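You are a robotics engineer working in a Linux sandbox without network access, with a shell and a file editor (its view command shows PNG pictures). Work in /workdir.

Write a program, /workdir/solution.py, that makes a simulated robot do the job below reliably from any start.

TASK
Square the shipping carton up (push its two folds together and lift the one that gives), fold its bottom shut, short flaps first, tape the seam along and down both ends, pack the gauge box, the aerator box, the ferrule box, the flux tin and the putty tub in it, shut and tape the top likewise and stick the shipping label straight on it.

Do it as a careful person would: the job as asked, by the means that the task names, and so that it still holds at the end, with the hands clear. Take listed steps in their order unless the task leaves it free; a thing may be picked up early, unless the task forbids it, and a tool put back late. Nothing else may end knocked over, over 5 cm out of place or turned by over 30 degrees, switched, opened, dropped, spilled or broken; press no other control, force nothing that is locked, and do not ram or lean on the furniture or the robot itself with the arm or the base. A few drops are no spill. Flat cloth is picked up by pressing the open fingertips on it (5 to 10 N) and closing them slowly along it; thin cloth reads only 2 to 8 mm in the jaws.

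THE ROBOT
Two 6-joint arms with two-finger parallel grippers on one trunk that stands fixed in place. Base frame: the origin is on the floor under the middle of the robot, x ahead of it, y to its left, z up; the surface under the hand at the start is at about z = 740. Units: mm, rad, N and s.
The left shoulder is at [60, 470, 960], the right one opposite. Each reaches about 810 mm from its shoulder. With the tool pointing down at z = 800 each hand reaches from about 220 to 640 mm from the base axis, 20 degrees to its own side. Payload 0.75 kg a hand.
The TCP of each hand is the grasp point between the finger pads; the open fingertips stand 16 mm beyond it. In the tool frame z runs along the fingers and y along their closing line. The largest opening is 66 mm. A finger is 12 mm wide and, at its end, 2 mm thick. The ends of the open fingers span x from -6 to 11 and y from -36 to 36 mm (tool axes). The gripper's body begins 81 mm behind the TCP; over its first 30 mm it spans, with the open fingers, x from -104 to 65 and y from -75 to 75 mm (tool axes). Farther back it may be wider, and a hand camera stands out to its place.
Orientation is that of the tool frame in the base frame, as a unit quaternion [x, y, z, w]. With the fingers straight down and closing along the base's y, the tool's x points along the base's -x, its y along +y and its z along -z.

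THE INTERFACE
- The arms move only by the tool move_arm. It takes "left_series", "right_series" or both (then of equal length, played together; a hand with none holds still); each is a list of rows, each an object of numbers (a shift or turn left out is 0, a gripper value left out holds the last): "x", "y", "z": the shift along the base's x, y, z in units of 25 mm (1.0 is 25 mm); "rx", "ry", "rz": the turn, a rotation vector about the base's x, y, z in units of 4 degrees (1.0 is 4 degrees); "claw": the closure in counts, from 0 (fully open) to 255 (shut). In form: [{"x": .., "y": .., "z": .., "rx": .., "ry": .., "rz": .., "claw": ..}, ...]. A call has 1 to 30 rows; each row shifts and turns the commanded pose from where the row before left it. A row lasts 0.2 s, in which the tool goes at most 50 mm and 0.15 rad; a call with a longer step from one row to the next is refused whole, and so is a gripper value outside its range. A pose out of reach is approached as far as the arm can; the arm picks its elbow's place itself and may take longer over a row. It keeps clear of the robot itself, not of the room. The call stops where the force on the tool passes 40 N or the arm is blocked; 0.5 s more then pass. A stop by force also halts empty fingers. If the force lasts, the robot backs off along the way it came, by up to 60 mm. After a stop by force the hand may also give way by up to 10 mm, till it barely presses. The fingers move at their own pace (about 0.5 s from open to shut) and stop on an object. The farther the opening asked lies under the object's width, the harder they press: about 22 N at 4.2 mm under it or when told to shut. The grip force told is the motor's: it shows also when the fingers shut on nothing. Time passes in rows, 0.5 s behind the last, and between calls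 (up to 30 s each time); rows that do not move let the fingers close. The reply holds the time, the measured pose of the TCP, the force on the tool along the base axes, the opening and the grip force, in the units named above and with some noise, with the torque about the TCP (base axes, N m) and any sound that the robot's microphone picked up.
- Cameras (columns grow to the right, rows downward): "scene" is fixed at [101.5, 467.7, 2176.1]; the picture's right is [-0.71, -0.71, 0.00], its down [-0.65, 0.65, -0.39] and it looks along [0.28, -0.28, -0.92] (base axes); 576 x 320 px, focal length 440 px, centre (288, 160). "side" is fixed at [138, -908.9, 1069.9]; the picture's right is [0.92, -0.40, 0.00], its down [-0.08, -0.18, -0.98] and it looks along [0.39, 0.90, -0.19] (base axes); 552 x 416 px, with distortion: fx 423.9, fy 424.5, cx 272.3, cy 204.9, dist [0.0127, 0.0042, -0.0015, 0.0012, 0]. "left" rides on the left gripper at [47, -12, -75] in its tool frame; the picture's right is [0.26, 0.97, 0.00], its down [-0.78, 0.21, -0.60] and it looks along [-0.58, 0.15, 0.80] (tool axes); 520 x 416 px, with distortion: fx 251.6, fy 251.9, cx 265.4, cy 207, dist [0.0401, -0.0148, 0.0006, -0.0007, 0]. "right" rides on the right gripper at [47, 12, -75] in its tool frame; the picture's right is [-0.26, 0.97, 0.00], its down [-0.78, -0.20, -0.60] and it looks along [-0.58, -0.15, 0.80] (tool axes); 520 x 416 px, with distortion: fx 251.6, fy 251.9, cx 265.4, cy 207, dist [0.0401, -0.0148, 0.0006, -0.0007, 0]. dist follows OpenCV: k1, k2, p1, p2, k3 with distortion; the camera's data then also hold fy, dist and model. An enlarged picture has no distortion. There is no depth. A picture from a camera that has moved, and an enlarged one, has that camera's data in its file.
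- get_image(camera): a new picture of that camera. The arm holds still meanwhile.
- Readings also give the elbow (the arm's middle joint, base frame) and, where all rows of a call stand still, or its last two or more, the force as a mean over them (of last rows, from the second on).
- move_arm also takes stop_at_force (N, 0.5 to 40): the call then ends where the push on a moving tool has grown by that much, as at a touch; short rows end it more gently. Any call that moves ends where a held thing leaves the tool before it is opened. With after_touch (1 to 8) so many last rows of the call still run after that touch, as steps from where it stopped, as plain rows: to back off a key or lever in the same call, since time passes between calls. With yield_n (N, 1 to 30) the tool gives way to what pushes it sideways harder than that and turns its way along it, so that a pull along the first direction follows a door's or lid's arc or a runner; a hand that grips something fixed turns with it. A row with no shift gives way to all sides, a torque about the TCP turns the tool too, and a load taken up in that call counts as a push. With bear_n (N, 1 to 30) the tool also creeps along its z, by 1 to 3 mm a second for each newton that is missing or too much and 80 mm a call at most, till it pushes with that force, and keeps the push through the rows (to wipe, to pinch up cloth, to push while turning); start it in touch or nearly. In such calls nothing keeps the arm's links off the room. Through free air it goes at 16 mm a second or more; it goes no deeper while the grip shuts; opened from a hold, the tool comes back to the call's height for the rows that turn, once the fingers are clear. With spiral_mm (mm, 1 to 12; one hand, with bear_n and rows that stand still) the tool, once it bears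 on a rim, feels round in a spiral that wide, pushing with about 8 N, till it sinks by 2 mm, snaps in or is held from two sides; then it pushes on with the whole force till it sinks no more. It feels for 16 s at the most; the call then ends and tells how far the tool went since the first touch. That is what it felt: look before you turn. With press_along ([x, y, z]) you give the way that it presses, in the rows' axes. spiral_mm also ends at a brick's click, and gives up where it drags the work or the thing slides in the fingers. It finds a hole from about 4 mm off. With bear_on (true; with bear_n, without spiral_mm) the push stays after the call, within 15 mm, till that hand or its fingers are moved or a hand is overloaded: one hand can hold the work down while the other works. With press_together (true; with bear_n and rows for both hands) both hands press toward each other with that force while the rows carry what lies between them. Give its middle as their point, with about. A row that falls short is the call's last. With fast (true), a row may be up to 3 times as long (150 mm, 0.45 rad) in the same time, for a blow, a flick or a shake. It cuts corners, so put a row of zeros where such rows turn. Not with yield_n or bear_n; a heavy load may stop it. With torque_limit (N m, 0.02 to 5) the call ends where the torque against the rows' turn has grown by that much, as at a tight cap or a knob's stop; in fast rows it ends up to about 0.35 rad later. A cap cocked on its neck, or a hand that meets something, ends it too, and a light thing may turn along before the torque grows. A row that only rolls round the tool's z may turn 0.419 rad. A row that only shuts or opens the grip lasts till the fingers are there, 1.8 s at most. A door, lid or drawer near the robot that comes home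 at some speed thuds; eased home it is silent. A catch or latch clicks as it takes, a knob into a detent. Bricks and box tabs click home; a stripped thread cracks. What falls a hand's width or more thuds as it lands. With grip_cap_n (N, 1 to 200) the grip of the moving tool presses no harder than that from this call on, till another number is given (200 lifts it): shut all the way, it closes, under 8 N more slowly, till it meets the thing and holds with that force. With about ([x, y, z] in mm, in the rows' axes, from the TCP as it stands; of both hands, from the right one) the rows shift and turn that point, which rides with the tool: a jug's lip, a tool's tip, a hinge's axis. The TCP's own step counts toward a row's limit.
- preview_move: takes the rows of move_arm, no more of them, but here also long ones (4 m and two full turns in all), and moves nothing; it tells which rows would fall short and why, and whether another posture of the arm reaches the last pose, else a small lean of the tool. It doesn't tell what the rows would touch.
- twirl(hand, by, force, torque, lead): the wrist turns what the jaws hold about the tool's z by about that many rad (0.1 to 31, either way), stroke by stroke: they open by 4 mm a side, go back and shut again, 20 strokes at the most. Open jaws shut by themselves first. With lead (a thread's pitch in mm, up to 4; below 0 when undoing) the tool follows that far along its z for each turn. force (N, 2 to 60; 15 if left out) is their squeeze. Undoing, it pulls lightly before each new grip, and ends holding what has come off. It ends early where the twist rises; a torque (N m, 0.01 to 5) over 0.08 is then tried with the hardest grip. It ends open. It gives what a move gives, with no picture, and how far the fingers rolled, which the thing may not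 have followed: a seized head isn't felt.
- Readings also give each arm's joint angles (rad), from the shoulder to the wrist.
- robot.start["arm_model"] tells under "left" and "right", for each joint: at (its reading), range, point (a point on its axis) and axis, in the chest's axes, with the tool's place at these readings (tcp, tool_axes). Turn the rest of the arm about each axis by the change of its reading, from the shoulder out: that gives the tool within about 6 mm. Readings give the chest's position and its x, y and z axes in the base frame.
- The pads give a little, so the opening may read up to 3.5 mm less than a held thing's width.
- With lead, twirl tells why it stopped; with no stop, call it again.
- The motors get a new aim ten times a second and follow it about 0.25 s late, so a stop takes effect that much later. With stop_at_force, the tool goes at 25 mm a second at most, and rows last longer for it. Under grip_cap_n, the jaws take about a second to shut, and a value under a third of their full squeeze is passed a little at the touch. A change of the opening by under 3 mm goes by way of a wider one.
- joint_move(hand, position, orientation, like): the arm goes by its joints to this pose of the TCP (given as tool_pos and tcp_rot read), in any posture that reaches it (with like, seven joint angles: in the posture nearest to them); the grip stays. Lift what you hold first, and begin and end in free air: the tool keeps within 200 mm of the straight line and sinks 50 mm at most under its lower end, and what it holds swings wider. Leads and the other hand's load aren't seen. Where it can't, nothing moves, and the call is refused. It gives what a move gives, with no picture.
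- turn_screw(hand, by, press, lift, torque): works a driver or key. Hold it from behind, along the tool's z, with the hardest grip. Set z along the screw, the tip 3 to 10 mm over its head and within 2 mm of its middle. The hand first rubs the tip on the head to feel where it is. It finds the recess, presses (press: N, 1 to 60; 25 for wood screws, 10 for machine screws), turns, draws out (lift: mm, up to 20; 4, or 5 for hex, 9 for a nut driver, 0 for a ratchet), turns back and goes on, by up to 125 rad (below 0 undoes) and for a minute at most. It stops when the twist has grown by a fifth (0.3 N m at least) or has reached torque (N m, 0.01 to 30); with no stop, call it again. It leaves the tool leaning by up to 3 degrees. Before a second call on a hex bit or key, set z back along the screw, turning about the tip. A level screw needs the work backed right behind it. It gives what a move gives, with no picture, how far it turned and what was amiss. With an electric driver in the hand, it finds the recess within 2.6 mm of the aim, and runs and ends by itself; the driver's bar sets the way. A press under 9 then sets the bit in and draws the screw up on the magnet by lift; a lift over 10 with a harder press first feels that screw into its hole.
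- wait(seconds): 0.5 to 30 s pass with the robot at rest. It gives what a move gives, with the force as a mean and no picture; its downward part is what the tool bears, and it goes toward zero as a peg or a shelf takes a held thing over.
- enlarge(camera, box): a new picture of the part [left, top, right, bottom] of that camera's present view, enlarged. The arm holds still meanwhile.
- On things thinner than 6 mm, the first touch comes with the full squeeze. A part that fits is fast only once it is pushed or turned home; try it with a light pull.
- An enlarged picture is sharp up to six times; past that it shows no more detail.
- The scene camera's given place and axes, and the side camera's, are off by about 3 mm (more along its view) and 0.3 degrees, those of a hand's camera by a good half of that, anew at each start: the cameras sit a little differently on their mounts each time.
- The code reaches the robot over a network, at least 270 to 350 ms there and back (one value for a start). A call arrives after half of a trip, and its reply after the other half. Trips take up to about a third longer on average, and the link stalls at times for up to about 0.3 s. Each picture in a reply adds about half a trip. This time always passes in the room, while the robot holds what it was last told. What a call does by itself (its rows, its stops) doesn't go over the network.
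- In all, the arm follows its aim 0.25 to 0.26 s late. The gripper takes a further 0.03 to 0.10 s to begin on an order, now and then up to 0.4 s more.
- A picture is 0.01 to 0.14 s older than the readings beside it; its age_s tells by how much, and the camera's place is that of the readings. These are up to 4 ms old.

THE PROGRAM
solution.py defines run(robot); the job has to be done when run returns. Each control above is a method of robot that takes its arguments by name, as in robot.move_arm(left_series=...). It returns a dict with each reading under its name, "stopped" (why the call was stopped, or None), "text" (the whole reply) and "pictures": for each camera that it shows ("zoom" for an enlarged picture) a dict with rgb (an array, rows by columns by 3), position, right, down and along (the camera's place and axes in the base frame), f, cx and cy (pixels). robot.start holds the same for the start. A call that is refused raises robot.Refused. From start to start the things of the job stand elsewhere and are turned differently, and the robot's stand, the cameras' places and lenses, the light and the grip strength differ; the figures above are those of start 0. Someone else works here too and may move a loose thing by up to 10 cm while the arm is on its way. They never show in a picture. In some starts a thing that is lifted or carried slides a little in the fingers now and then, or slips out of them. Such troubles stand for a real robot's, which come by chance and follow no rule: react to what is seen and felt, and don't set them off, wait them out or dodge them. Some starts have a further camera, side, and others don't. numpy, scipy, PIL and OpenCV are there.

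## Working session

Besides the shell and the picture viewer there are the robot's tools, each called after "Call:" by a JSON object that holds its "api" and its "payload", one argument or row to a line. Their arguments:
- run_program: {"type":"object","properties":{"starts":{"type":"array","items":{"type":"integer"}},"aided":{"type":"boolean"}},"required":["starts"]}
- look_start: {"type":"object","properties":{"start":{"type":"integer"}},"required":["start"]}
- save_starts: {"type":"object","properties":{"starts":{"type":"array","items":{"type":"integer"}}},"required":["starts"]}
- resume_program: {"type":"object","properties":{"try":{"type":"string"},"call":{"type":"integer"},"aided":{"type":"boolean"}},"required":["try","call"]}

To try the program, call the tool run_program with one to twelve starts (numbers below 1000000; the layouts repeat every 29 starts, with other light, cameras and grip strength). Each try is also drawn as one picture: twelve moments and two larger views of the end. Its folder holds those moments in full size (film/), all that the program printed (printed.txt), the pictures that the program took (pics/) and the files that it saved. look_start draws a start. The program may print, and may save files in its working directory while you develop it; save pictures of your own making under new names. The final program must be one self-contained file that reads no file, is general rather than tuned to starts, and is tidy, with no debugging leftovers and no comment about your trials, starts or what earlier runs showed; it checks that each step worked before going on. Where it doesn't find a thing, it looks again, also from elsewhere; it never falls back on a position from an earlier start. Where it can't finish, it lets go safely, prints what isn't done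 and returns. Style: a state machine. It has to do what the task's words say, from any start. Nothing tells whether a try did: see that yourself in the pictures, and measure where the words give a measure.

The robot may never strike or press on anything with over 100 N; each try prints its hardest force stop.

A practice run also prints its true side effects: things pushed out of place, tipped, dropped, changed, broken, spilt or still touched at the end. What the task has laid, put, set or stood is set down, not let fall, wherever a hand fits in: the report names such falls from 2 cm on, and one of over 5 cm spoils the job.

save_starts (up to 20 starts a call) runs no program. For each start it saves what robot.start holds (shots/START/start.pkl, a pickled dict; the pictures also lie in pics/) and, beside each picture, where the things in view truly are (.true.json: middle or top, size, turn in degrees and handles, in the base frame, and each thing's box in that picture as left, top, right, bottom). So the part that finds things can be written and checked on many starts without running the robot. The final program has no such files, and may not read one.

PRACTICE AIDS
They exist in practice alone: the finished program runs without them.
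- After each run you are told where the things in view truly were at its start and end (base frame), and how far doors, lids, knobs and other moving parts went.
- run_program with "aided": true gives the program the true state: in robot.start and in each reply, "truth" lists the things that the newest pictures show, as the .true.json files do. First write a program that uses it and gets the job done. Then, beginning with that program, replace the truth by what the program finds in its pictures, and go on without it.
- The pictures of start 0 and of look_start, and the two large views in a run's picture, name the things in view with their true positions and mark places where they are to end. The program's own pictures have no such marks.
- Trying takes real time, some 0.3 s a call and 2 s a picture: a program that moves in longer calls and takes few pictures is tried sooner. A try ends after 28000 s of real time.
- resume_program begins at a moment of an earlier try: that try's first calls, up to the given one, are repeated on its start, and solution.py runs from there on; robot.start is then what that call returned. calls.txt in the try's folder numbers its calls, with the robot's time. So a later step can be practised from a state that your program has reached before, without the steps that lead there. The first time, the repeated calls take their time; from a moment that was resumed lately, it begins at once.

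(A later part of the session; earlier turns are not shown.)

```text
truly, at the end (base frame, mm): shipping carton middle [472.0, 61.0, 742.0], turned -89.0 degrees; gauge box middle [399.0, 389.0, 758.0], turned -90.0 degrees; shipping carton inside top [427.0, 60.0, 828.0], turned -89.0 degrees; aerator box middle [510.0, 358.0, 755.0], turned 100.0 degrees; ferrule box middle [581.0, 389.0, 754.0], turned 90.0 degrees; flux tin middle [313.0, 340.0, 752.0], turned 7.0 degrees; putty tub middle [388.0, 296.0, 759.0], turned -54.0 degrees; shipping label middle [719.0, -355.0, 815.0], turned -109.0 degrees; red tape gun middle [444.0, -491.0, 769.0], turned 10.0 degrees; shipping carton right bottom flap middle [386.0, -146.0, 745.0], turned to -0.0 degrees (shut 90.0, open 0.0); shipping carton back bottom flap middle [382.0, -111.0, 751.0], turned to 0.1 degrees (shut 90.0, open 0.0); shipping carton left bottom flap middle [381.0, 94.0, 748.0], turned to 0.3 degrees (shut 90.0, open 0.0); shipping carton right wall middle [476.0, -144.0, 745.0], turned to 2.0 degrees (shut 90.0, open 0.0)
truly, parts that move: shipping carton left bottom flap turns from 90 (shut) to 0 (open) degrees: 0 at the start, 0 to 0.3 on the way, 0.3 at the end; shipping carton front bottom flap turns from 90 (shut) to 0 (open) degrees: 0 at the start, 0 to 0.1 on the way, 0.1 at the end; shipping carton left wall turns from 90 (shut) to 0 (open) degrees: 2 at the start, 2 to 2 on the way, 2 at the end; shipping carton back bottom flap turns from 90 (shut) to 0 (open) degrees: 0 at the start, 0 to 0.1 on the way, 0.1 at the end; shipping carton right bottom flap turns from 90 (shut) to 0 (open) degrees: -0 at the start, -0.1 to -0 on the way, -0 at the end; shipping carton back wall turns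 from 90 (shut) to 0 (open) degrees: 178 at the start, 178 to 178 on the way, 178 at the end; shipping carton left top flap turns from 90 (shut) to 0 (open) degrees: 0 at the start, 0 to 0 on the way, 0 at the end; shipping carton front top flap turns from 90 (shut) to 0 (open) degrees: 0 at the start, 0 to 0 on the way, 0 at the end
clear: the fingers missed the ferrule box
square: a move was cut short: stopped in row 9 (left hand): the force on the tool passed its limit at 40 N (the readings
square: a move was cut short: stopped in row 8 (left hand): the force on the tool passed its limit at 40 N (the readings
square: a move was cut short: stopped in row 2 (left hand): the force on the tool passed its limit at 44 N (the readings
square: a move was cut short: stopped in row 9 (left hand): the force on the tool passed its limit at 40 N (the readings
square: a move was cut short: stopped in row 11 (left hand): the force on the tool passed its limit at 42 N (the reading
square: a move was cut short: stopped in row 5 (left hand): the force on the tool passed its limit at 40 N (the readings
square: a move was cut short: stopped in row 2 (left hand): the force on the tool passed its limit at 44 N (the readings
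square: a move was cut short: stopped in row 9 (left hand): the force on the tool passed its limit at 40 N (the readings
square: a move was cut short: stopped in row 9 (left hand): the force on the tool passed its limit at 40 N (the readings
Not done: squaring the carton up
Not done: folding its bottom
Not done: taping its bottom
Not done: packing the five items
Not done: folding its top
Not done: taping its top
Not done: sticking the label on

start 50: the program ran to its end; ended at 1891 s after 773 calls; force stops 0; side effects: none; picture: runs/062_start50/film.png
truly, at the start (base frame, mm): shipping carton middle [439.0, -49.0, 742.0], turned -99.0 degrees; gauge box middle [300.0, 127.0, 758.0], turned 101.0 degrees; shipping carton inside top [395.0, -42.0, 828.0], turned -99.0 degrees; aerator box middle [385.0, 374.0, 755.0], turned -57.0 degrees; ferrule box middle [589.0, 352.0, 754.0], turned 128.0 degrees; flux tin middle [481.0, 306.0, 752.0], turned 112.0 degrees; putty tub middle [452.0, 208.0, 759.0], turned -151.0 degrees; shipping label middle [703.0, -366.0, 815.0], turned -81.0 degrees; shipping carton front bottom flap middle [346.0, -35.0, 742.0], turned to 0.0 degrees (shut 90.0, open 0.0); shipping carton left bottom flap middle [356.0, 0.0, 749.0], turned to 0.0 degrees (shut 90.0, open 0.0); shipping carton back bottom flap middle [320.0, -202.0, 752.0], turned to 0.0 degrees (shut 90.0, open 0.0); shipping carton right bottom flap middle [319.0, -238.0, 745.0], turned to -0.0 degrees (shut 90.0, open 0.0); shipping carton left wall middle [444.0, -14.0, 749.0], turned to 2.0 degrees (shut 90.0, open 0.0); shipping carton back wall middle [413.0, -217.0, 752.0], turned to 178.0 degrees (shut 90.0, open 0.0); shipping carton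 right wall middle [407.0, -252.0, 745.0], turned to 2.0 degrees (shut 90.0, open 0.0); shipping carton left top flap middle [533.0, -28.0, 749.0], turned to 0.0 degrees (shut 90.0, open 0.0)
truly, at the end (base frame, mm): shipping carton middle [365.0, -180.0, 792.0], turned 152.0 degrees; gauge box middle [384.0, -54.0, 765.0], turned 62.0 degrees; shipping carton inside top [405.0, -103.0, 748.0], turned 152.0 degrees; aerator box middle [448.0, -81.0, 761.0], turned -116.0 degrees; ferrule box middle [412.0, -144.0, 760.0], turned -117.0 degrees; flux tin middle [383.0, -52.0, 795.0], turned 171.0 degrees; putty tub middle [349.0, -121.0, 766.0], turned 31.0 degrees; shipping label middle [392.0, -140.0, 845.0], turned -118.0 degrees; shipping carton front top flap middle [385.0, -142.0, 843.0], turned to 90.2 degrees (shut 90.0, open 0.0); red tape gun middle [448.0, -494.0, 769.0], turned 11.0 degrees; shipping carton right top flap middle [335.0, -65.0, 839.0], turned to 89.9 degrees (shut 90.0, open 0.0); shipping carton left top flap middle [474.0, -139.0, 836.0], turned to 94.6 degrees (shut 90.0, open 0.0); shipping carton front bottom flap middle [385.0, -142.0, 742.0], turned to 90.0 degrees (shut 90.0, open 0.0); shipping carton right wall middle [296.0, -46.0, 792.0], turned to 89.0 degrees (shut 90.0, open 0.0); shipping carton back top flap middle [423.0, -63.0, 843.0], turned to 90.1 degrees (shut 90.0, open 0.0); shipping carton left wall middle [512.0, -159.0, 792.0], turned to 89.0 degrees (shut 90.0, open 0.0)
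truly, parts that move: shipping carton front bottom flap turns from 90 (shut) to 0 (open) degrees: 0 at the start, -1.3 to 90.5 on the way, 90 at the end; shipping carton left bottom flap turns from 90 (shut) to 0 (open) degrees: 0 at the start, -17.2 to 157.7 on the way, 89.7 at the end; shipping carton back bottom flap turns from 90 (shut) to 0 (open) degrees: 0 at the start, -1.5 to 90.6 on the way, 90 at the end; shipping carton right bottom flap turns from 90 (shut) to 0 (open) degrees: -0 at the start, -13.3 to 158.3 on the way, 89.7 at the end; shipping carton left wall turns from 90 (shut) to 0 (open) degrees: 2 at the start, 2 to 135 on the way, 89 at the end; shipping carton back wall turns from 90 (shut) to 0 (open) degrees: 178 at the start, 45 to 178 on the way, 91 at the end; shipping carton right wall turns from 90 (shut) to 0 (open) degrees: 2 at the start, 2 to 135 on the way, 89 at the end; shipping carton left top flap turns from 90 (shut) to 0 (open) degrees: 0 at the start, 0 to 157.9 on the way, 94.6 at the end
stow_gun: the tape gun is not to be seen in the fingers
stow_gun: the tape gun is not to be seen in the fingers
stow_gun: the tape gun is not to be seen in the fingers
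stow_gun: the tape gun is not to be seen in the fingers
pack: the fingers missed the aerator box
stow_gun: the tape gun is not to be seen in the fingers

start 51: the program ran to its end; ended at 1798 s after 758 calls; force stops 3, the hardest at 40 N; side effects: none; picture: runs/062_start51/film.png
truly, at the start (base frame, mm): shipping carton middle [425.0, 100.0, 742.0], turned -87.0 degrees; gauge box middle [403.0, 310.0, 758.0], turned -20.0 degrees; shipping carton inside top [380.0, 97.0, 828.0], turned -87.0 degrees; aerator box middle [434.0, 407.0, 755.0], turned -100.0 degrees; ferrule box middle [318.0, 434.0, 754.0], turned -66.0 degrees; flux tin middle [612.0, 287.0, 752.0], turned -71.0 degrees; putty tub middle [663.0, 98.0, 759.0], turned -145.0 degrees; shipping label middle [667.0, -279.0, 815.0], turned -98.0 degrees; shipping carton left bottom flap middle [333.0, 130.0, 749.0], turned to 0.0 degrees (shut 90.0, open 0.0); shipping carton left wall middle [423.0, 135.0, 749.0], turned to 2.0 degrees (shut 90.0, open 0.0); shipping carton front bottom flap middle [331.0, 95.0, 742.0], turned to 0.0 degrees (shut 90.0, open 0.0); shipping carton left top flap middle [513.0, 139.0, 749.0], turned to 0.0 degrees (shut 90.0, open 0.0); shipping carton front top flap middle [518.0, 104.0, 742.0], turned to 0.0 degrees (shut 90.0, open 0.0); red tape gun middle [444.0, -391.0, 769.0], turned 10.0 degrees; shipping carton back bottom flap middle [339.0, -75.0, 752.0], turned to 0.0 degrees (shut 90.0, open 0.0); shipping carton back wall middle [433.0, -70.0, 752.0], turned to 178.0 degrees (shut 90.0, open 0.0)
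truly, at the end (base frame, mm): shipping carton middle [362.0, -171.0, 792.0], turned 152.0 degrees; gauge box middle [378.0, -44.0, 765.0], turned -118.0 degrees; shipping carton inside top [403.0, -94.0, 748.0], turned 152.0 degrees; aerator box middle [441.0, -70.0, 761.0], turned -118.0 degrees; ferrule box middle [410.0, -131.0, 760.0], turned 64.0 degrees; flux tin middle [380.0, -43.0, 795.0], turned -39.0 degrees; putty tub middle [346.0, -108.0, 766.0], turned 96.0 degrees; shipping label middle [383.0, -130.0, 845.0], turned -118.0 degrees; red tape gun middle [443.0, -382.0, 769.0], turned 17.0 degrees; shipping carton front top flap middle [382.0, -133.0, 843.0], turned to 90.2 degrees (shut 90.0, open 0.0); shipping carton right top flap middle [331.0, -55.0, 839.0], turned to 89.9 degrees (shut 90.0, open 0.0); shipping carton left top flap middle [469.0, -131.0, 835.0], turned to 95.4 degrees (shut 90.0, open 0.0); shipping carton front bottom flap middle [382.0, -133.0, 742.0], turned to 90.0 degrees (shut 90.0, open 0.0); shipping carton right wall middle [293.0, -36.0, 792.0], turned to 87.9 degrees (shut 90.0, open 0.0); shipping carton back top flap middle [418.0, -53.0, 843.0], turned to 90.1 degrees (shut 90.0, open 0.0); shipping carton left wall middle [508.0, -150.0, 792.0], turned to 87.9 degrees (shut 90.0, open 0.0)
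truly, parts that move: shipping carton left bottom flap turns from 90 (shut) to 0 (open) degrees: 0 at the start, -17.6 to 157.3 on the way, 89.7 at the end; shipping carton left wall turns from 90 (shut) to 0 (open) degrees: 2 at the start, 2 to 135 on the way, 87.9 at the end; shipping carton front bottom flap turns from 90 (shut) to 0 (open) degrees: 0 at the start, -1.5 to 90.4 on the way, 90 at the end; shipping carton left top flap turns from 90 (shut) to 0 (open) degrees: 0 at the start, 0 to 156.6 on the way, 95.4 at the end; shipping carton front top flap turns from 90 (shut) to 0 (open) degrees: 0 at the start, -105.2 to 90.4 on the way, 90.2 at the end; shipping carton back bottom flap turns from 90 (shut) to 0 (open) degrees: 0 at the start, -1.5 to 90.5 on the way, 90 at the end; shipping carton back wall turns from 90 (shut) to 0 (open) degrees: 178 at the start, 45 to 178 on the way, 92.1 at the end; shipping carton back top flap turns from 90 (shut) to 0 (open) degrees: 0 at the start, -101.4 to 90.3 on the way, 90.1 at the end
square: a move was cut short: stopped in row 9 (right hand): the force on the tool passed its limit at 40 N (the reading
square: a move was cut short: stopped in row 10 (right hand): the force on the tool passed its limit at 40 N (the readin
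square: a move was cut short: stopped in row 9 (right hand): the force on the tool passed its limit at 40 N (the reading
stow_gun: the tape gun is not to be seen in the fingers
take_label: the label does not keep its place

start 52: the program ran to its end; ended at 1878 s after 823 calls; force stops 6, the hardest at 48 N; side effects: none; picture: runs/062_start52/film.png
truly, at the start (base frame, mm): shipping carton middle [356.0, 89.0, 742.0], turned -89.0 degrees; gauge box middle [394.0, 296.0, 758.0], turned -87.0 degrees; shipping carton inside top [312.0, 88.0, 828.0], turned -89.0 degrees; aerator box middle [321.0, 405.0, 755.0], turned -92.0 degrees; ferrule box middle [578.0, 156.0, 754.0], turned 157.0 degrees; flux tin middle [444.0, 421.0, 752.0], turned 8.0 degrees; putty tub middle [518.0, 237.0, 759.0], turned 80.0 degrees; shipping label middle [602.0, -284.0, 815.0], turned -90.0 degrees; shipping carton back bottom flap middle [266.0, -83.0, 752.0], turned to 0.0 degrees (shut 90.0, open 0.0); shipping carton left wall middle [355.0, 124.0, 749.0], turned to 2.0 degrees (shut 90.0, open 0.0); shipping carton front bottom flap middle [262.0, 87.0, 742.0], turned to 0.0 degrees (shut 90.0, open 0.0); shipping carton back wall middle [360.0, -81.0, 752.0], turned to 178.0 degrees (shut 90.0, open 0.0); shipping carton left bottom flap middle [266.0, 122.0, 749.0], turned to 0.0 degrees (shut 90.0, open 0.0); shipping carton left top flap middle [445.0, 126.0, 749.0], turned to 0.0 degrees (shut 90.0, open 0.0); shipping carton back top flap middle [454.0, -79.0, 752.0], turned to 0.0 degrees (shut 90.0, open 0.0); shipping carton front top flap middle [450.0, 91.0, 742.0], turned to 0.0 degrees (shut 90.0, open 0.0)
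truly, at the end (base frame, mm): shipping carton middle [358.0, -168.0, 792.0], turned 153.0 degrees; gauge box middle [372.0, -43.0, 765.0], turned 63.0 degrees; shipping carton inside top [397.0, -91.0, 748.0], turned 153.0 degrees; aerator box middle [438.0, -67.0, 761.0], turned -116.0 degrees; ferrule box middle [405.0, -131.0, 760.0], turned 63.0 degrees; flux tin middle [374.0, -43.0, 795.0], turned 41.0 degrees; putty tub middle [341.0, -110.0, 766.0], turned 5.0 degrees; shipping label middle [379.0, -124.0, 845.0], turned -116.0 degrees; red tape gun middle [443.0, -435.0, 769.0], turned 17.0 degrees; shipping carton front top flap middle [377.0, -130.0, 843.0], turned to 90.2 degrees (shut 90.0, open 0.0); shipping carton right top flap middle [327.0, -54.0, 839.0], turned to 89.9 degrees (shut 90.0, open 0.0); shipping carton left top flap middle [467.0, -126.0, 837.0], turned to 93.4 degrees (shut 90.0, open 0.0); shipping carton front bottom flap middle [377.0, -130.0, 742.0], turned to 90.0 degrees (shut 90.0, open 0.0); shipping carton right wall middle [288.0, -35.0, 792.0], turned to 89.5 degrees (shut 90.0, open 0.0); shipping carton back top flap middle [416.0, -51.0, 843.0], turned to 90.1 degrees (shut 90.0, open 0.0); shipping carton left wall middle [505.0, -146.0, 792.0], turned to 89.5 degrees (shut 90.0, open 0.0)
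truly, parts that move: shipping carton back bottom flap turns from 90 (shut) to 0 (open) degrees: 0 at the start, -24.8 to 90.7 on the way, 90 at the end; shipping carton left wall turns from 90 (shut) to 0 (open) degrees: 2 at the start, 2 to 135 on the way, 89.5 at the end; shipping carton front bottom flap turns from 90 (shut) to 0 (open) degrees: 0 at the start, -40.9 to 90.6 on the way, 90 at the end; shipping carton back wall turns from 90 (shut) to 0 (open) degrees: 178 at the start, 45 to 178 on the way, 90.5 at the end; shipping carton left bottom flap turns from 90 (shut) to 0 (open) degrees: 0 at the start, -15.4 to 160.4 on the way, 89.7 at the end; shipping carton left top flap turns from 90 (shut) to 0 (open) degrees: 0 at the start, 0 to 156.2 on the way, 93.4 at the end; shipping carton back top flap turns from 90 (shut) to 0 (open) degrees: 0 at the start, -102.6 to 90.3 on the way, 90.1 at the end; shipping carton front top flap turns from 90 (shut) to 0 (open) degrees: 0 at the start, -105.8 to 90.6 on the way, 90.2 at the end
clear: a move was cut short: stopped in row 5 (left hand): the held thing left the tool; the commanded pose is now the 
square: a move was cut short: stopped in row 9 (right hand): the force on the tool passed its limit at 40 N (the reading
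square: a move was cut short: stopped in row 8 (right hand): the force on the tool passed its limit at 43 N (the reading
square: a move was cut short: stopped in row 8 (right hand): the force on the tool passed its limit at 44 N (the reading
square: a move was cut short: stopped in row 9 (right hand): the force on the tool passed its limit at 41 N (the reading
square: a move was cut short: stopped in row 8 (right hand): the force on the tool passed its limit at 48 N (the reading
square: a move was cut short: stopped in row 7 (right hand): the force on the tool passed its limit at 45 N (the reading
pack: a move was cut short: stopped in row 5 (left hand): the held thing left the tool; the commanded pose is now the 
pack: the gauge box does not keep its place

start 53: the program ran to its end; ended at 534 s after 266 calls; force stops 8, the hardest at 43 N; side effects: none; picture: runs/062_start53/film.png
truly, at the start (base frame, mm): shipping carton middle [475.0, -115.0, 742.0], turned -90.0 degrees; gauge box middle [338.0, 273.0, 758.0], turned -63.0 degrees; shipping carton inside top [430.0, -115.0, 828.0], turned -90.0 degrees; aerator box middle [615.0, 56.0, 755.0], turned -94.0 degrees; ferrule box middle [587.0, 252.0, 754.0], turned -86.0 degrees; flux tin middle [400.0, 158.0, 752.0], turned -120.0 degrees; putty tub middle [670.0, 161.0, 759.0], turned 61.0 degrees; shipping label middle [695.0, -475.0, 815.0], turned -90.0 degrees; shipping carton left bottom flap middle [385.0, -80.0, 749.0], turned to 0.0 degrees (shut 90.0, open 0.0); shipping carton front bottom flap middle [381.0, -115.0, 742.0], turned to 0.0 degrees (shut 90.0, open 0.0); shipping carton left wall middle [475.0, -80.0, 749.0], turned to 2.0 degrees (shut 90.0, open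 0.0); shipping carton back bottom flap middle [381.0, -285.0, 752.0], turned to 0.0 degrees (shut 90.0, open 0.0); shipping carton right bottom flap middle [385.0, -320.0, 745.0], turned to -0.0 degrees (shut 90.0, open 0.0); shipping carton back wall middle [475.0, -285.0, 752.0], turned to 178.0 degrees (shut 90.0, open 0.0); shipping carton left top flap middle [565.0, -80.0, 749.0], turned to 0.0 degrees (shut 90.0, open 0.0); shipping carton right wall middle [475.0, -320.0, 745.0], turned to 2.0 degrees (shut 90.0, open 0.0)
truly, at the end (base frame, mm): gauge box middle [337.0, 302.0, 758.0], turned -90.0 degrees; shipping carton inside top [399.0, 12.0, 828.0], turned -91.0 degrees; aerator box middle [618.0, 85.0, 755.0], turned -124.0 degrees; ferrule box middle [587.0, 252.0, 754.0], turned -86.0 degrees; flux tin middle [414.0, 306.0, 752.0], turned -30.0 degrees; putty tub middle [493.0, 302.0, 759.0], turned 151.0 degrees; shipping label middle [695.0, -475.0, 815.0], turned -90.0 degrees; shipping carton right bottom flap middle [350.0, -187.0, 773.0], turned to -0.0 degrees (shut 90.0, open 0.0); shipping carton back bottom flap middle [347.0, -145.0, 807.0], turned to 0.1 degrees (shut 90.0, open 0.0); shipping carton right wall middle [440.0, -188.0, 773.0], turned to 21.2 degrees (shut 90.0, open 0.0); shipping carton back wall middle [441.0, -147.0, 807.0], turned to 158.8 degrees (shut 90.0, open 0.0); red tape gun middle [494.0, -591.0, 769.0], turned 10.0 degrees; shipping carton left bottom flap middle [354.0, 54.0, 776.0], turned to 0.4 degrees (shut 90.0, open 0.0); shipping carton right top flap middle [530.0, -189.0, 773.0], turned to -0.0 degrees (shut 90.0, open 0.0)
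truly, parts that move: shipping carton left bottom flap turns from 90 (shut) to 0 (open) degrees: 0 at the start, 0 to 0.4 on the way, 0.4 at the end; shipping carton front bottom flap turns from 90 (shut) to 0 (open) degrees: 0 at the start, 0 to 0.7 on the way, 0.7 at the end; shipping carton left wall turns from 90 (shut) to 0 (open) degrees: 2 at the start, 2 to 76.4 on the way, 21.2 at the end; shipping carton back bottom flap turns from 90 (shut) to 0 (open) degrees: 0 at the start, 0 to 0.1 on the way, 0.1 at the end; shipping carton right bottom flap turns from 90 (shut) to 0 (open) degrees: -0 at the start, -0 to -0 on the way, -0 at the end; shipping carton back wall turns from 90 (shut) to 0 (open) degrees: 178 at the start, 103.6 to 178 on the way, 158.8 at the end; shipping carton left top flap turns from 90 (shut) to 0 (open) degrees: 0 at the start, 0 to 0 on the way, 0 at the end; shipping carton right wall turns from 90 (shut) to 0 (open) degrees: 2 at the start, 2 to 76.4 on the way, 21.2 at the end
square: a move was cut short: stopped in row 10 (left hand): the force on the tool passed its limit at 43 N (the reading
square: a move was cut short: stopped in row 3 (left hand): the force on the tool passed its limit at 40 N (the readings
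square: a move was cut short: stopped in row 9 (left hand): the force on the tool passed its limit at 40 N (the readings
square: a move was cut short: stopped in row 10 (left hand): the force on the tool passed its limit at 42 N (the reading
square: a move was cut short: stopped in row 9 (left hand): the force on the tool passed its limit at 40 N (the readings
square: a move was cut short: stopped in row 21 (right hand): the force on the tool passed its limit at 40 N (the readin
square: a move was cut short: stopped in row 3 (left hand): the force on the tool passed its limit at 40 N (the readings
square: a move was cut short: stopped in row 3 (left hand): the force on the tool passed its limit at 40 N (the readings
Not done: squaring the carton up
Not done: folding its bottom
Not done: taping its bottom
Not done: packing the five items
Not done: folding its top
Not done: taping its top
Not done: sticking the label on

start 54: the program ran to its end; ended at 1152 s after 532 calls; force stops 0; side effects: none; picture: runs/062_start54/film.png
truly, at the start (base frame, mm): shipping carton middle [449.0, -13.0, 742.0], turned -91.0 degrees; gauge box middle [314.0, 259.0, 758.0], turned 46.0 degrees; shipping carton inside top [404.0, -12.0, 828.0], turned -91.0 degrees; aerator box middle [427.0, 408.0, 755.0], turned -29.0 degrees; ferrule box middle [492.0, 221.0, 754.0], turned -43.0 degrees; flux tin middle [511.0, 402.0, 752.0], turned 11.0 degrees; putty tub middle [589.0, 272.0, 759.0], turned 51.0 degrees; shipping label middle [678.0, -401.0, 815.0], turned -65.0 degrees; shipping carton back bottom flap middle [351.0, -180.0, 752.0], turned to 0.0 degrees (shut 90.0, open 0.0); shipping carton front bottom flap middle [355.0, -11.0, 742.0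], turned to 0.0 degrees (shut 90.0, open 0.0); shipping carton left bottom flap middle [360.0, 24.0, 749.0], turned to 0.0 degrees (shut 90.0, open 0.0); shipping carton back wall middle [445.0, -183.0, 752.0], turned to 178.0 degrees (shut 90.0, open 0.0); shipping carton left wall middle [450.0, 22.0, 749.0], turned to 2.0 degrees (shut 90.0, open 0.0); shipping carton back top flap middle [538.0, -185.0, 752.0], turned to 0.0 degrees (shut 90.0, open 0.0); shipping carton front top flap middle [543.0, -15.0, 742.0], turned to 0.0 degrees (shut 90.0, open 0.0); shipping carton left top flap middle [540.0, 20.0, 749.0], turned to 0.0 degrees (shut 90.0, open 0.0)
truly, at the end (base frame, mm): shipping carton middle [397.0, -45.0, 792.0], turned 179.0 degrees; gauge box middle [356.0, 78.0, 765.0], turned 89.0 degrees; shipping carton inside top [399.0, 42.0, 748.0], turned 179.0 degrees; aerator box middle [427.0, 73.0, 762.0], turned -91.0 degrees; ferrule box middle [316.0, 438.0, 754.0], turned -90.0 degrees; flux tin middle [511.0, 402.0, 752.0], turned 11.0 degrees; putty tub middle [589.0, 272.0, 759.0], turned 51.0 degrees; shipping label middle [678.0, -401.0, 815.0], turned -65.0 degrees; shipping carton back top flap middle [394.0, 165.0, 867.0], turned to -56.8 degrees (shut 90.0, open 0.0); red tape gun middle [448.0, -489.0, 769.0], turned 10.0 degrees; shipping carton right top flap middle [274.0, 43.0, 882.0], turned to -0.0 degrees (shut 90.0, open 0.0); shipping carton back wall middle [394.0, 129.0, 792.0], turned to 92.2 degrees (shut 90.0, open 0.0); shipping carton front top flap middle [397.0, -82.0, 865.0], turned to -59.1 degrees (shut 90.0, open 0.0); shipping carton right wall middle [274.0, 44.0, 792.0], turned to 87.8 degrees (shut 90.0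, open 0.0); shipping carton back bottom flap middle [393.0, 85.0, 742.0], turned to 90.2 degrees (shut 90.0, open 0.0)
truly, parts that move: shipping carton back bottom flap turns from 90 (shut) to 0 (open) degrees: 0 at the start, -1.5 to 90.4 on the way, 90.2 at the end; shipping carton front bottom flap turns from 90 (shut) to 0 (open) degrees: 0 at the start, -1.3 to 90.4 on the way, 90.2 at the end; shipping carton left bottom flap turns from 90 (shut) to 0 (open) degrees: 0 at the start, -19.3 to 155 on the way, 90 at the end; shipping carton back wall turns from 90 (shut) to 0 (open) degrees: 178 at the start, 45 to 178 on the way, 92.2 at the end; shipping carton left wall turns from 90 (shut) to 0 (open) degrees: 2 at the start, 2 to 135 on the way, 87.8 at the end; shipping carton back top flap turns from 90 (shut) to 0 (open) degrees: 0 at the start, -99.8 to 1 on the way, -56.8 at the end; shipping carton front top flap turns from 90 (shut) to 0 (open) degrees: 0 at the start, -103.8 to 1.6 on the way, -59.1 at the end; shipping carton left top flap turns from 90 (shut) to 0 (open) degrees: 0 at the start, 0 to 0.2 on the way, 0.2 at the end
clear: the fingers missed the ferrule box
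square: a move was cut short: left hand out of reach, approached as far as the arm can: row 1 (row 1: joint 6 at its end
stow_gun: a move was cut short: stopped in row 11 (right hand): the held thing left the tool; the commanded pose is now th
pack: the left arm has no good way to do the next move
pack: the left arm has no good way to do the next move
pack: the left arm has no good way to do the next move
pack: the left arm has no good way to do the next move
pack: the left arm has no good way to do the next move
pack: the left arm has no good way to do the next move
pack: the left arm has no good way to do the next move
pack: the left arm has no good way to do the next move
pack: the left arm has no good way to do the next move
pack: the left arm has no good way to do the next move
pack: the left arm has no good way to do the next move
pack: the left arm has no good way to do the next move
pack: the left arm has no good way to do the next move
pack: the left arm has no good way to do the next move
pack: the left arm has no good way to do the next move
pack: the left arm has no good way to do the next move
pack: the left arm has no good way to do the next move
pack: the left arm has no good way to do the next move
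Not done: packing the five items
Not done: folding its top
Not done: taping its top
Not done: sticking the label on

start 55: the program ran to its end; ended at 708 s after 299 calls; force stops 0; side effects: none; picture: runs/062_start55/film.png
truly, at the start (base frame, mm): shipping carton middle [443.0, 22.0, 742.0], turned -84.0 degrees; gauge box middle [318.0, 186.0, 758.0], turned 18.0 degrees; shipping carton inside top [399.0, 17.0, 828.0], turned -84.0 degrees; aerator box middle [291.0, 348.0, 755.0], turned 81.0 degrees; ferrule box middle [480.0, 403.0, 754.0], turned 40.0 degrees; flux tin middle [379.0, 347.0, 752.0], turned -10.0 degrees; putty tub middle [464.0, 222.0, 759.0], turned 106.0 degrees; shipping label middle [661.0, -348.0, 815.0], turned -95.0 degrees; shipping carton front bottom flap middle [350.0, 12.0, 742.0], turned to 0.0 degrees (shut 90.0, open 0.0); shipping carton left bottom flap middle [350.0, 47.0, 749.0], turned to 0.0 degrees (shut 90.0, open 0.0); shipping carton left wall middle [440.0, 57.0, 749.0], turned to 2.0 degrees (shut 90.0, open 0.0); shipping carton back bottom flap middle [368.0, -157.0, 752.0], turned to 0.0 degrees (shut 90.0, open 0.0); shipping carton right bottom flap middle [375.0, -191.0, 745.0], turned to -0.0 degrees (shut 90.0, open 0.0); shipping carton left top flap middle [529.0, 66.0, 749.0], turned to 0.0 degrees (shut 90.0, open 0.0); shipping carton back wall middle [461.0, -147.0, 752.0], turned to 178.0 degrees (shut 90.0, open 0.0); shipping carton front top flap middle [537.0, 31.0, 742.0], turned to 0.0 degrees (shut 90.0, open 0.0)
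truly, at the end (base frame, mm): shipping carton middle [443.0, 22.0, 742.0], turned -84.0 degrees; gauge box middle [318.0, 186.0, 758.0], turned 18.0 degrees; shipping carton inside top [399.0, 17.0, 828.0], turned -84.0 degrees; aerator box middle [291.0, 348.0, 755.0], turned 81.0 degrees; ferrule box middle [480.0, 403.0, 754.0], turned 40.0 degrees; flux tin middle [379.0, 347.0, 752.0], turned -10.0 degrees; putty tub middle [464.0, 222.0, 759.0], turned 106.0 degrees; shipping label middle [661.0, -348.0, 815.0], turned -95.0 degrees; red tape gun middle [444.0, -491.0, 769.0], turned 10.0 degrees; shipping carton right bottom flap middle [375.0, -191.0, 745.0], turned to -0.0 degrees (shut 90.0, open 0.0); shipping carton back bottom flap middle [368.0, -157.0, 752.0], turned to 0.0 degrees (shut 90.0, open 0.0); shipping carton right wall middle [465.0, -182.0, 745.0], turned to 2.0 degrees (shut 90.0, open 0.0); shipping carton back wall middle [461.0, -147.0, 752.0], turned to 178.0 degrees (shut 90.0, open 0.0)
truly, parts that move: shipping carton front bottom flap turns from 90 (shut) to 0 (open) degrees: 0 at the start, 0 to 0 on the way, 0 at the end; shipping carton left bottom flap turns from 90 (shut) to 0 (open) degrees: 0 at the start, 0 to 0 on the way, 0 at the end; shipping carton left wall turns from 90 (shut) to 0 (open) degrees: 2 at the start, 2 to 2 on the way, 2 at the end; shipping carton back bottom flap turns from 90 (shut) to 0 (open) degrees: 0 at the start, 0 to 0 on the way, 0 at the end; shipping carton right bottom flap turns from 90 (shut) to 0 (open) degrees: -0 at the start, -0 to -0 on the way, -0 at the end; shipping carton left top flap turns from 90 (shut) to 0 (open) degrees: 0 at the start, 0 to 0 on the way, 0 at the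 end; shipping carton back wall turns from 90 (shut) to 0 (open) degrees: 178 at the start, 178 to 178 on the way, 178 at the end; shipping carton front top flap turns from 90 (shut) to 0 (open) degrees: 0 at the start, 0 to 0 on the way, 0 at the end
calibrate: the signboard is nowhere to be seen
calibrate: the signboard is nowhere to be seen
calibrate: the signboard is nowhere to be seen
calibrate: the signboard is nowhere to be seen
calibrate: the signboard is nowhere to be seen
calibrate: the signboard is nowhere to be seen
Not done: squaring the carton up
Not done: folding its bottom
Not done: taping its bottom
Not done: packing the five items
Not done: folding its top
Not done: taping its top
Not done: sticking the label on
```

```bash
cd /workdir; cat sm.sh; cat lg.sh; ./sm.sh 062_start47 . 150 | head -30; grep -n "spot carton" runs/062_start47/log.txt | tail -12 | cut -c1-120
```

```text
#!/bin/bash
# sm.sh run : states, results and troubles
for f in /workdir/runs/$1*/log.txt; do echo; echo "#### $f"; awk '/^== /{n=$2} /^## (TROUBLE|RESULT|ROLL|[a-z_]+ >)/{print n": "substr($0,4)}' $f | grep -E "${2:-.}" | sed -E 's/ cpu[0-9m]+//; s/, / /g; s/\.0//g; s/np.int64//g; s/np.float64//g; s/array//g; s/\. / /g; s/ +/ /g' | cut -c1-${3:-190}; done
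#!/bin/bash
# lg.sh run from to : log lines of those calls
awk -v a=$2 -v b=$3 '/^== /{n=$2} n>=a && n<=b' /workdir/runs/$1/log.txt | grep -v '^## fit' | sed -E 's/\. / /g; s/\.\]/]/g; s/\[ +/[/g; s/ +/ /g; s/move_arm //; s/ trim\[-?0 -?0 -?0\]//; s/ push\[-?0 -?0 -?0\]//' | { [ -z "$Q" ] && sed -E 's/ q\[.*//' || cat; } | awk '/^== /{printf "\n%s",substr($0,4);next}{printf " |%s",substr($0,1,230)}'; echo

#### /workdir/runs/062_start47/log.txt
14: survey > calibrate 04:31 [464 13 -96 2] lw=2 [[465 8 742] -96 0]
71: calibrate > clear 04:34 [464 13 -96 2] lw=2 [[465 8 742] -96 0]
110: clear > slide 04:35 [464 13 -96 2] lw=2 [[465 8 742] -96 0]
123: slide > slide 04:36 [480 -40 -97 2] lw=2 [[481 -40 742] -97 0]
127: slide > square 04:36 [480 -35 -97 2] lw=2 [[481 -40 742] -97 0]
143: square > square 04:37 [481 -29 -97 20] lw=2 [[483 -27 742] -97 0]
157: square > square 04:38 [483 -15 -97 20] lw=2 [[484 -12 742] -97 0]
172: square > square 04:38 [484 0 -97 20] lw=2 [[486 3 742] -97 0]
187: square > square 04:39 [486 15 -97 20] lw=2 [[488 17 742] -97 0]
202: square > square 04:40 [488 29 -97 20] lw=2 [[489 32 742] -97 0]
217: square > square 04:40 [489 44 -97 20] lw=2 [[490 46 742] -97 0]
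232: square > square 04:41 [490 58 -97 20] lw=2 [[492 61 742] -97 0]
234: square > clear 04:41 [491 65 -97 4] lw=2 [[492 61 742] -97 0]
246: clear > slide 04:42 [491 65 -97 3] lw=2 [[492 61 742] -97 0]
255: slide > slide 04:42 [480 -40 -97 3] lw=2 [[482 -44 742] -96 0]
259: slide > square 04:42 [481 -39 -96 3] lw=2 [[482 -44 742] -96 0]
276: square > square 04:43 [482 -32 -96 20] lw=2 [[483 -29 742] -96 0]
289: square > square 04:44 [483 -17 -96 20] lw=2 [[484 -14 742] -96 0]
323:## spot carton True [481.9 -21.4 -97.3   3. ] true [483.0, -27.0, 742.0] -97.0 lw=2 
356:## spot carton True [483.4  -6.8 -97.3   3.1] true [484.0, -12.0, 742.0] -97.0 lw=2 
390:## spot carton True [484.9   8.  -97.    3.2] true [486.0, 3.0, 742.0] -97.0 lw=2 
425:## spot carton True [486.8  22.2 -97.1   3.3] true [488.0, 17.0, 742.0] -97.0 lw=2 
459:## spot carton True [488.1  36.6 -97.    3.4] true [489.0, 32.0, 742.0] -97.0 lw=2 
494:## spot carton True [489.5  50.8 -96.7   3.5] true [490.0, 46.0, 742.0] -97.0 lw=2 
528:## spot carton True [491.4  65.5 -97.1   3.7] true [492.0, 61.0, 742.0] -97.0 lw=2 
534:## spot carton True [491.4  65.3 -97.1   3.3] true [492.0, 61.0, 742.0] -97.0 lw=2 
566:## spot carton True [491.4  65.4 -97.1   3.4] true [492.0, 61.0, 742.0] -97.0 lw=2 
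594:## spot carton True [480.8 -39.2 -96.5   2.8] true [482.0, -44.0, 742.0] -96.0 lw=2 
600:## spot carton True [480.8 -39.2 -96.5   2.8] true [482.0, -44.0, 742.0] -96.0 lw=2 
639:## spot carton True [482.  -23.9 -96.3   3. ] true [483.0, -29.0, 742.0] -96.0 lw=2 
```

```bash
cd /workdir; grep -n "MARK square\|TROUBLE" runs/062_start49/log.txt | head -6 | cut -c1-200;  sed -n '/def bend/,$p' fin/h_square.py
```

```text
261:## TROUBLE clear the fingers missed the ferrule box lw=2 [[454.0, -73.0, 742.0], -82.0, 0]
495:## MARK square@215
520:## TROUBLE square a move was cut short: stopped in row 9 (left hand): the force on the tool passed its limit at 40 N (the readings lw=2 [[473.0, 16.0, 742.0], -87.0, 0]
527:## MARK square@228
562:## MARK square@243
583:## TROUBLE square a move was cut short: stopped in row 8 (left hand): the force on the tool passed its limit at 40 N (the readings lw=2 [[472.0, 27.0, 742.0], -87.0, 0]
    def bend(self):
        """Pushes the opened carton far past square, since its creases give a third of that back."""
        rig, at, opened = self.rig, self.carton.frame(), self.AJAR if self.carton.x[3] < 28 else self.carton.x[3]
        roll = (1, -1)[rig.enter(RIGHT, *(self.cradles(at, opened, roll) for roll in (1, -1)), but=('carton',))]
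        ready, home, braced = self.cradle(at, opened, roll, 0, 45), at, opened < 76
        cradle = lambda a, *more: self.cradle(home, a, roll, *more)

        def let_back(first, last):
            rig.nudge(RIGHT, max(0, -8 - rig.arm[RIGHT].miss()[2]) * Z)
            rig.go(RIGHT, *(cradle(a, 0) for a in self.arc(first, last)), cradle(last - 5, 0, 45),
                   shifted(cradle(last - 5, 0, 45), 40 * Z), step=15)

        if braced:
            home = self.brace(at, ready)
        else:
            self.eye.confirm()
            rig.go(RIGHT, ready, step=20)
            rig.settle(RIGHT)
        rig.go(RIGHT, self.cradle(at, opened, roll, 0, -2), step=8, still=1)
        rig.grip({RIGHT: cradle(opened).gap})
        self.expect(home, 87)
        rig.go(RIGHT, *map(cradle, self.arc(opened, max(opened, 86))), step=8, still=1)
        if rig.arm[RIGHT].miss() @ at.u < -22:
            let_back(70, 28)
            raise Trouble('the carton does not open')
        away = [self.stop(at, 50, out=24, up=20), self.stop(at, 50, out=42, up=60), self.stops(at)[0]]
        rig.move({RIGHT: [cradle(95), cradle(100)], **({LEFT: away} if braced else {})}, step=14)
        if rig.arm[RIGHT].miss()[2] > 14:
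            raise Trouble('the carton has slipped from under the fingers')
        rig.go(RIGHT, *map(cradle, self.arc(108, self.OVERBEND)), step=10, still=1)
        rig.wait(12)
        let_back(self.OVERBEND - 8, 85)

    def turned(self, h, start, k, hold, lift=15, **more):
        """A hand's pose when the carton is at k on its way from lying to standing."""
        at, opened = start
        skew = opened + (90 - opened) * k
        axes = rot(Z, wrap(STANDING_PLACE.yaw - at.yaw) * k) @ rot(at.u, -90 * k) @ rot(Z, at.yaw)
        height = lift + (FLAP + LONG_WALL / 2) * sin(90 * k) + (BOARD + SHORT / 2 * sin(skew)) * cos(90 * k)
        centre = at.at(SHORT / 2 * cos(opened), 0) * (1 - k) + STANDING_PLACE.origin * k + height * Z
        return pinch(h, centre, axes, skew, more.pop('bend', [15 + 5 * k * SIGN[h]] * 2), 25, *hold, **more)

    def tipping(self, at, opened):
        """The mark of the best way to stand the carton up, where it lies or after shifting it, and each hand's poses for that."""
        def plan(h, via, hold):
            first = lambda back: self.turned(h, (at, opened), 0, hold, lift=0, bend=(0, 12), back=back, gap=56)
            return ([first(70), first(45), first(0), self.turned(h, (at, opened), 0, hold, lift=0, bend=(6, 12), gap=0),
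                     self.turned(h, (at, opened), 0, hold)]
                    + [self.turned(h, (via, opened), k, hold) for k in (0, 0.15, 0.3, 0.5, 0.7, 0.85, 1)]
                    + [self.turned(h, (via, opened), 1, hold, lift=-2)])

        best = -9, None
        for via in (at, Frame(at.origin, -90), Frame(vec(455, -40, TABLE), -90)):
            found = {}
            for h in SIDES:
                plans = [plan(h, via, hold) for hold in itertools.product((5, 15, 10, 0, 20, 25, 30, 40), (1, -1))]
                found[h] = max(((self.rig.rate(h, poses, ('carton',))[0], poses) for poses in plans), key=lambda entry: entry[0])
            best = max(best, (min(found[h][0] for h in SIDES), {h: found[h][1] for h in SIDES}), key=lambda entry: entry[0])
            if best[0] > 0.08:
                break
        return best

    def stand(self):
        """Takes the lying carton by its short bottom flaps, tips it up and sets it down."""
        rig, plans = self.rig, self.tipping(self.carton.frame(), self.carton.x[3])[1]
        part = lambda i, k: {h: plans[h][i:k] for h in SIDES}
        for h in SIDES:
            rig.enter(h, plans[h], but=('carton',))
        self.eye.confirm()
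        rig.move(part(1, 2), step=20)
        rig.settle(*SIDES)
        rig.move(part(2, 3), step=10, still=1)
        rig.move(part(3, 4), step=3, still=3)
        if not all(rig.holds(h, BOARD) for h in SIDES):
            raise Trouble('the fingers missed a flap')
        for h in SIDES:
            rig.arm[h].weight = 0.7
        rig.see_through(part(4, -1), step=15, turn=5)
        self.carton.become(standing_carton(RIM_ON_FLAPS), (*STANDING_PLACE.origin[:2], STANDING_PLACE.yaw, 88, -5, -5, 0, 0),
                           (20, 20, 6, 8, 6, 6, 3, 3))
        self.release(part(-1, None))

    def release(self, poses):
        rig = self.rig
        for h in SIDES:
            rig.arm[h].weight = 0.0
        rig.move(poses, step=5, still=1)
        rig.grip(dict.fromkeys(SIDES, 45))
        self.eye.enter_up('carton')
        rig.move({h: shifted(rig.arm[h].goal, -55 * rig.arm[h].goal.R[:, 2])._replace(gap=None) for h in SIDES},
                 step=15, must=False)

    def place(self):
        """Takes the standing carton by its short flaps to the place for folding, and squares it on the way."""
        rig, (at, skew), holds = self.rig, (self.carton.frame(), self.carton.x[3]), {}

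        def pose(h, k, hold, lift=0, bend=1.0, skewed=None, **more):
            frame, lean_out = at.toward(FOLDING_PLACE, k), hold[0] * (0.7 + 0.3 * k)
            return pinch(h, frame.at(0, 0, FLAP + LONG_WALL / 2 + lift), np.column_stack([frame.u, -Z, frame.v]),
                         skew + (90 - skew) * k if skewed is None else skewed, (lean_out * bend, lean_out), 0, *hold[1:], **more)

        def plan(h, hold):
            return [pose(h, 0, hold, bend=0.3, back=back, gap=OPEN) for back in (75, 45, 0)] + [pose(h, k, hold, 12) for k in (0, 0.5, 1)]

        for h in SIDES:
            options = list(itertools.product((15, 5, 22), (-10, -20, 0), (1, -1)))
            holds[h] = options[rig.enter(h, *(plan(h, hold) for hold in options), but=('carton',), bias=0.002)]
        part = lambda i, k: {h: plan(h, holds[h])[i:k] for h in SIDES}
        self.eye.confirm()
        rig.move(part(1, 2), step=20)
        rig.settle(*SIDES)
        rig.move(part(2, 3), step=10)
        rig.grip(dict.fromkeys(SIDES, 0))
        if not all(rig.holds(h, BOARD) for h in SIDES):
            raise Trouble('the fingers missed a flap')
        for h in SIDES:
            rig.arm[h].weight = 0.3
        rig.see_through(part(3, 6), step=12, turn=4)
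        rig.settle(*SIDES, rounds=1)
        self.carton.x[:4] = *FOLDING_PLACE.origin[:2], FOLDING_PLACE.yaw, 88
        self.release({h: pose(h, 1, holds[h], -2) for h in SIDES})
```

```bash
cd /workdir; ./lg.sh 062_start47 127 158 | cut -c1-260; echo; ./lg.sh 062_start49 215 243 | cut -c1-260
```

```text
127 enlarge scene |## spot carton True [480.4 -35.5 -97 2.3] true [481.0, -40.0, 742.0] -97.0 lw=2  |## slide > square cpu1m169 04:36 [480, -35, -97, 2] lw=2 [[481.0, -40.0, 742.0], -97.0, 0]
128 wait t273.9 |## MARK square@128
129 enlarge scene |## spot carton True [480.5 -35.5 -97 2.3] true [481.0, -40.0, 742.0] -97.0 lw=2 
130 14 r t278.4 | r p[448 -333 828] miss[-0 -1 1] r0 F[-6 -0 2] w66.0
131 14 l t282.2 | l p[616 272 1053] miss[-0 2 2] r0 F[-6 4 0] w0.0
132 joint_move t284.0 | l p[559 137 1077] miss[56 137 -21] r40 F[-4 1 -1] w0.0
133 11 l t287.1 | l p[492 92 832] miss[3 1 -2] r0 F[-10 6 1] w0.0
134 enlarge scene
135 4 lr t289.7 | l p[489 93 757] miss[5 3 -0] r0 F[-4 2 3] w0.0 | r p[440 -340 758] miss[4 1 3] r0 F[0 1 2] w66.0
136 2 lr t290.9 | l p[496 96 758] miss[-2 -0 -1] r0 trim[3 2 -0] F[-9 3 2] w0.0 | r p[443 -339 759] miss[1 0 2] r1 trim[2 0 2] F[-4 0 2] w66.0
137 9 l t293.6 | l p[493 99 738] miss[1 -5 4] r1 trim[3 2 -0] F[-7 12 20] push[-1 -7 -18] w0.0
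138 10 r t296.5 | r p[455 -327 744] miss[-9 9 -3] r2 trim[2 0 2] F[-5 -10 12] push[0 2 -0] w66.0
139 14 r t300.2 | r p[443 -287 775] miss[3 -27 -4] r3 trim[2 0 2] F[2 0 -5] push[1 11 -1] w66.0
140 26 r t306.3 | r p[454 -178 898] miss[7 -15 2] r1 trim[2 0 2] F[-8 -5 -1] push[1 5 -3] w66.0
141 wait t317.2
142 16 rl t321.3 | l p[496 97 738] miss[-2 -3 4] r1 trim[3 2 -0] F[-6 4 5] push[-0 -0 -4] w0.0 | r p[449 -307 798] miss[-1 1 1] r0 trim[2 0 2] F[2 1 3] w66.0
143 6 rl t323.4 | l p[494 98 830] miss[-0 -3 2] r1 trim[3 2 -0] F[1 -1 -4] w0.0 | r p[445 -336 890] miss[-1 0 -1] r0 trim[2 0 2] F[0 0 -5] w66.0 |## square > square cpu1m169 04:37 [481, -29, -97, 20] lw=2 [[483.0, -27.0, 742.0], -97.0, 0]
144 wait t324.9 |## MARK square@144
145 enlarge scene |## spot carton True [481.9 -21.4 -97.3 3 ] true [483.0, -27.0, 742.0] -97.0 lw=2 
146 2 r t326.9 | r p[442 -320 828] miss[5 -0 1] r0 F[2 -1 2] w66.0
147 1 l t327.9 | l p[497 109 829] miss[0 -2 1] r0 F[11 -5 -3] w0.0
148 enlarge scene
149 4 lr t330.3 | l p[495 109 759] miss[1 0 -2] r0 F[0 -1 3] w0.0 | r p[440 -325 757] miss[3 1 4] r0 F[2 0 2] w66.0
150 2 lr t331.6 | l p[495 110 757] miss[2 -0 0] r0 trim[1 0 -1] F[-6 3 3] w0.0 | r p[441 -325 759] miss[2 1 2] r0 trim[2 0 2] F[-5 0 1] w66.0
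151 9 l t334.3 | l p[493 113 737] miss[3 -4 5] r1 trim[1 0 -1] F[-9 15 25] push[-1 -7 -18] w0.0
152 11 r t337.4 | r p[451 -299 744] miss[-5 -4 -3] r0 trim[2 0 2] F[-5 -3 5] push[0 3 -0] w66.0
153 15 r t341.3 | r p[439 -267 777] miss[7 -33 -6] r3 trim[2 0 2] F[5 0 -5] push[2 14 -1] w66.0
154 26 r t347.5 | r p[454 -164 898] miss[8 -14 3] r1 trim[2 0 2] F[-8 -6 -1] push[1 5 -3] w66.0
155 wait t358.4
156 16 rl t362.4 | l p[495 112 738] miss[1 -3 4] r1 trim[1 0 -1] F[-8 4 7] push[-0 -0 -4] w0.0 | r p[450 -292 799] miss[-3 1 -0] r0 trim[2 0 2] F[2 1 3] w66.0
157 6 rl t364.6 | l p[496 111 828] miss[1 -1 4] r1 trim[1 0 -1] F[2 -1 -5] w0.0 | r p[447 -322 888] miss[-3 1 1] r0 trim[2 0 2] F[-1 0 -4] w66.0 |## square > square cpu0m169 04:38 [483, -15, -97, 20] lw=2 [[484.0, -12.0, 742.0], -97.0, 0]
158 wait t365.9 |## MARK square@158


215 wait t460.5 |## MARK square@215
216 enlarge scene |## spot carton True [473.3 17.8 -87 4.2] true [473.0, 16.0, 742.0] -87.0 lw=2 
217 17 r t465.6 | r p[485 -286 835] miss[-1 -1 0] r0 F[-7 -1 1] w66.1
218 15 l t469.7 | l p[573 320 1001] miss[-2 -1 3] r1 F[-6 2 1] w0.0
219 joint_move t471.6 | l p[522 181 1018] miss[49 138 -14] r40 F[1 -1 -1] w0.0
220 9 l t474.2 | l p[459 155 834] miss[-2 -0 -1] r1 F[-7 3 2] w0.0
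221 enlarge scene
222 4 lr t476.6 | l p[466 152 759] miss[-2 -3 -2] r0 F[-6 3 3] w0.0 | r p[492 -287 759] miss[-3 -1 2] r0 F[-7 -1 2] w66.1
223 2 lr t477.9 | l p[467 148 759] miss[-3 2 -2] r1 trim[-2 -2 -1] F[-0 1 2] w0.0 | r p[490 -287 756] miss[-1 -0 5] r0 trim[-2 -0 1] F[7 3 -3] w66.1
224 2 r t479.1 | r p[487 -287 761] miss[2 -1 0] r0 trim[-3 -1 4] F[7 2 -5] w66.1
225 9 l t481.9 | l p[463 145 748] miss[1 4 -6] r1 trim[-2 -2 -1] F[1 -1 1] push[0 -7 -18] w0.0 | !! stopped in row 9 (left hand): the force on the tool passed its limit at 40 N (the readings are from after the stop); the commanded pose is now the measured one 
226 enlarge side |## lw=2 [[473.0, 16.0, 742.0], -87.0, 0]
227 10 lr t485.4 | l p[448 189 856] miss[-1 -3 4] r1 F[6 -4 -4] w0.0 | r p[473 -316 872] miss[-2 -1 5] r0 F[7 1 -4] w66.1
228 wait t486.7 |## MARK square@228
229 enlarge scene |## spot carton True [473.3 17.8 -87.1 4.3] true [473.0, 16.0, 742.0] -87.0 lw=2 
230 2 r t488.8 | r p[490 -285 833] miss[-5 -3 2] r1 F[-7 -1 2] w66.1
231 2 l t490.0 | l p[459 155 832] miss[-2 -1 1] r0 F[-6 4 3] w0.0
232 enlarge scene
233 4 lr t492.4 | l p[467 152 757] miss[-3 -2 0] r1 F[-5 4 5] w0.0 | r p[494 -285 758] miss[-5 -2 3] r1 F[-7 -1 3] w66.1
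234 2 lr t493.7 | l p[466 150 756] miss[-2 -1 1] r1 trim[-2 -1 0] F[4 -2 0] w0.0 | r p[488 -286 756] miss[1 -2 5] r1 trim[-3 -2 2] F[9 1 -6] w66.1
235 2 r t495.0 | r p[487 -285 760] miss[2 -2 1] r1 trim[-2 -3 6] F[5 1 -5] w66.1
236 9 l t497.6 | l p[464 152 744] miss[-0 -4 -2] r1 trim[-2 -1 0] F[-9 16 31] push[0 -7 -18] w0.0
237 10 r t500.5 | r p[495 -279 748] miss[-8 13 -7] r1 trim[-2 -3 6] F[-10 -12 14] push[-0 2 -0] w66.1
238 14 r t504.2 | r p[476 -231 774] miss[12 -32 -4] r3 trim[-2 -3 6] F[4 0 -4] push[-1 11 -1] w66.1
239 26 r t510.3 | r p[471 -126 901] miss[11 -14 -0] r2 trim[-2 -3 6] F[-8 -6 -1] push[-0 5 -3] w66.1
240 wait t521.2
241 16 rl t525.3 | l p[464 152 744] miss[-0 -3 -2] r1 trim[-2 -1 0] F[-6 7 17] push[0 -0 -4] w0.0 | r p[490 -255 801] miss[-3 0 -2] r1 trim[-2 -3 6] F[1 -0 3] w66.1
242 6 rl t527.3 | l p[459 152 826] miss[5 -3 6] r1 trim[-2 -1 0] F[1 0 -5] w0.0 | r p[493 -285 890] miss[-4 1 -1] r0 trim[-2 -3 6] F[-0 0 -5] w66.1 |## square > square cpu1m168 04:41 [473, 25, -87, 20] lw=2 [[472.0, 27.0, 742.0], -87.0, 0]
243 wait t528.7 |## MARK square@243
```

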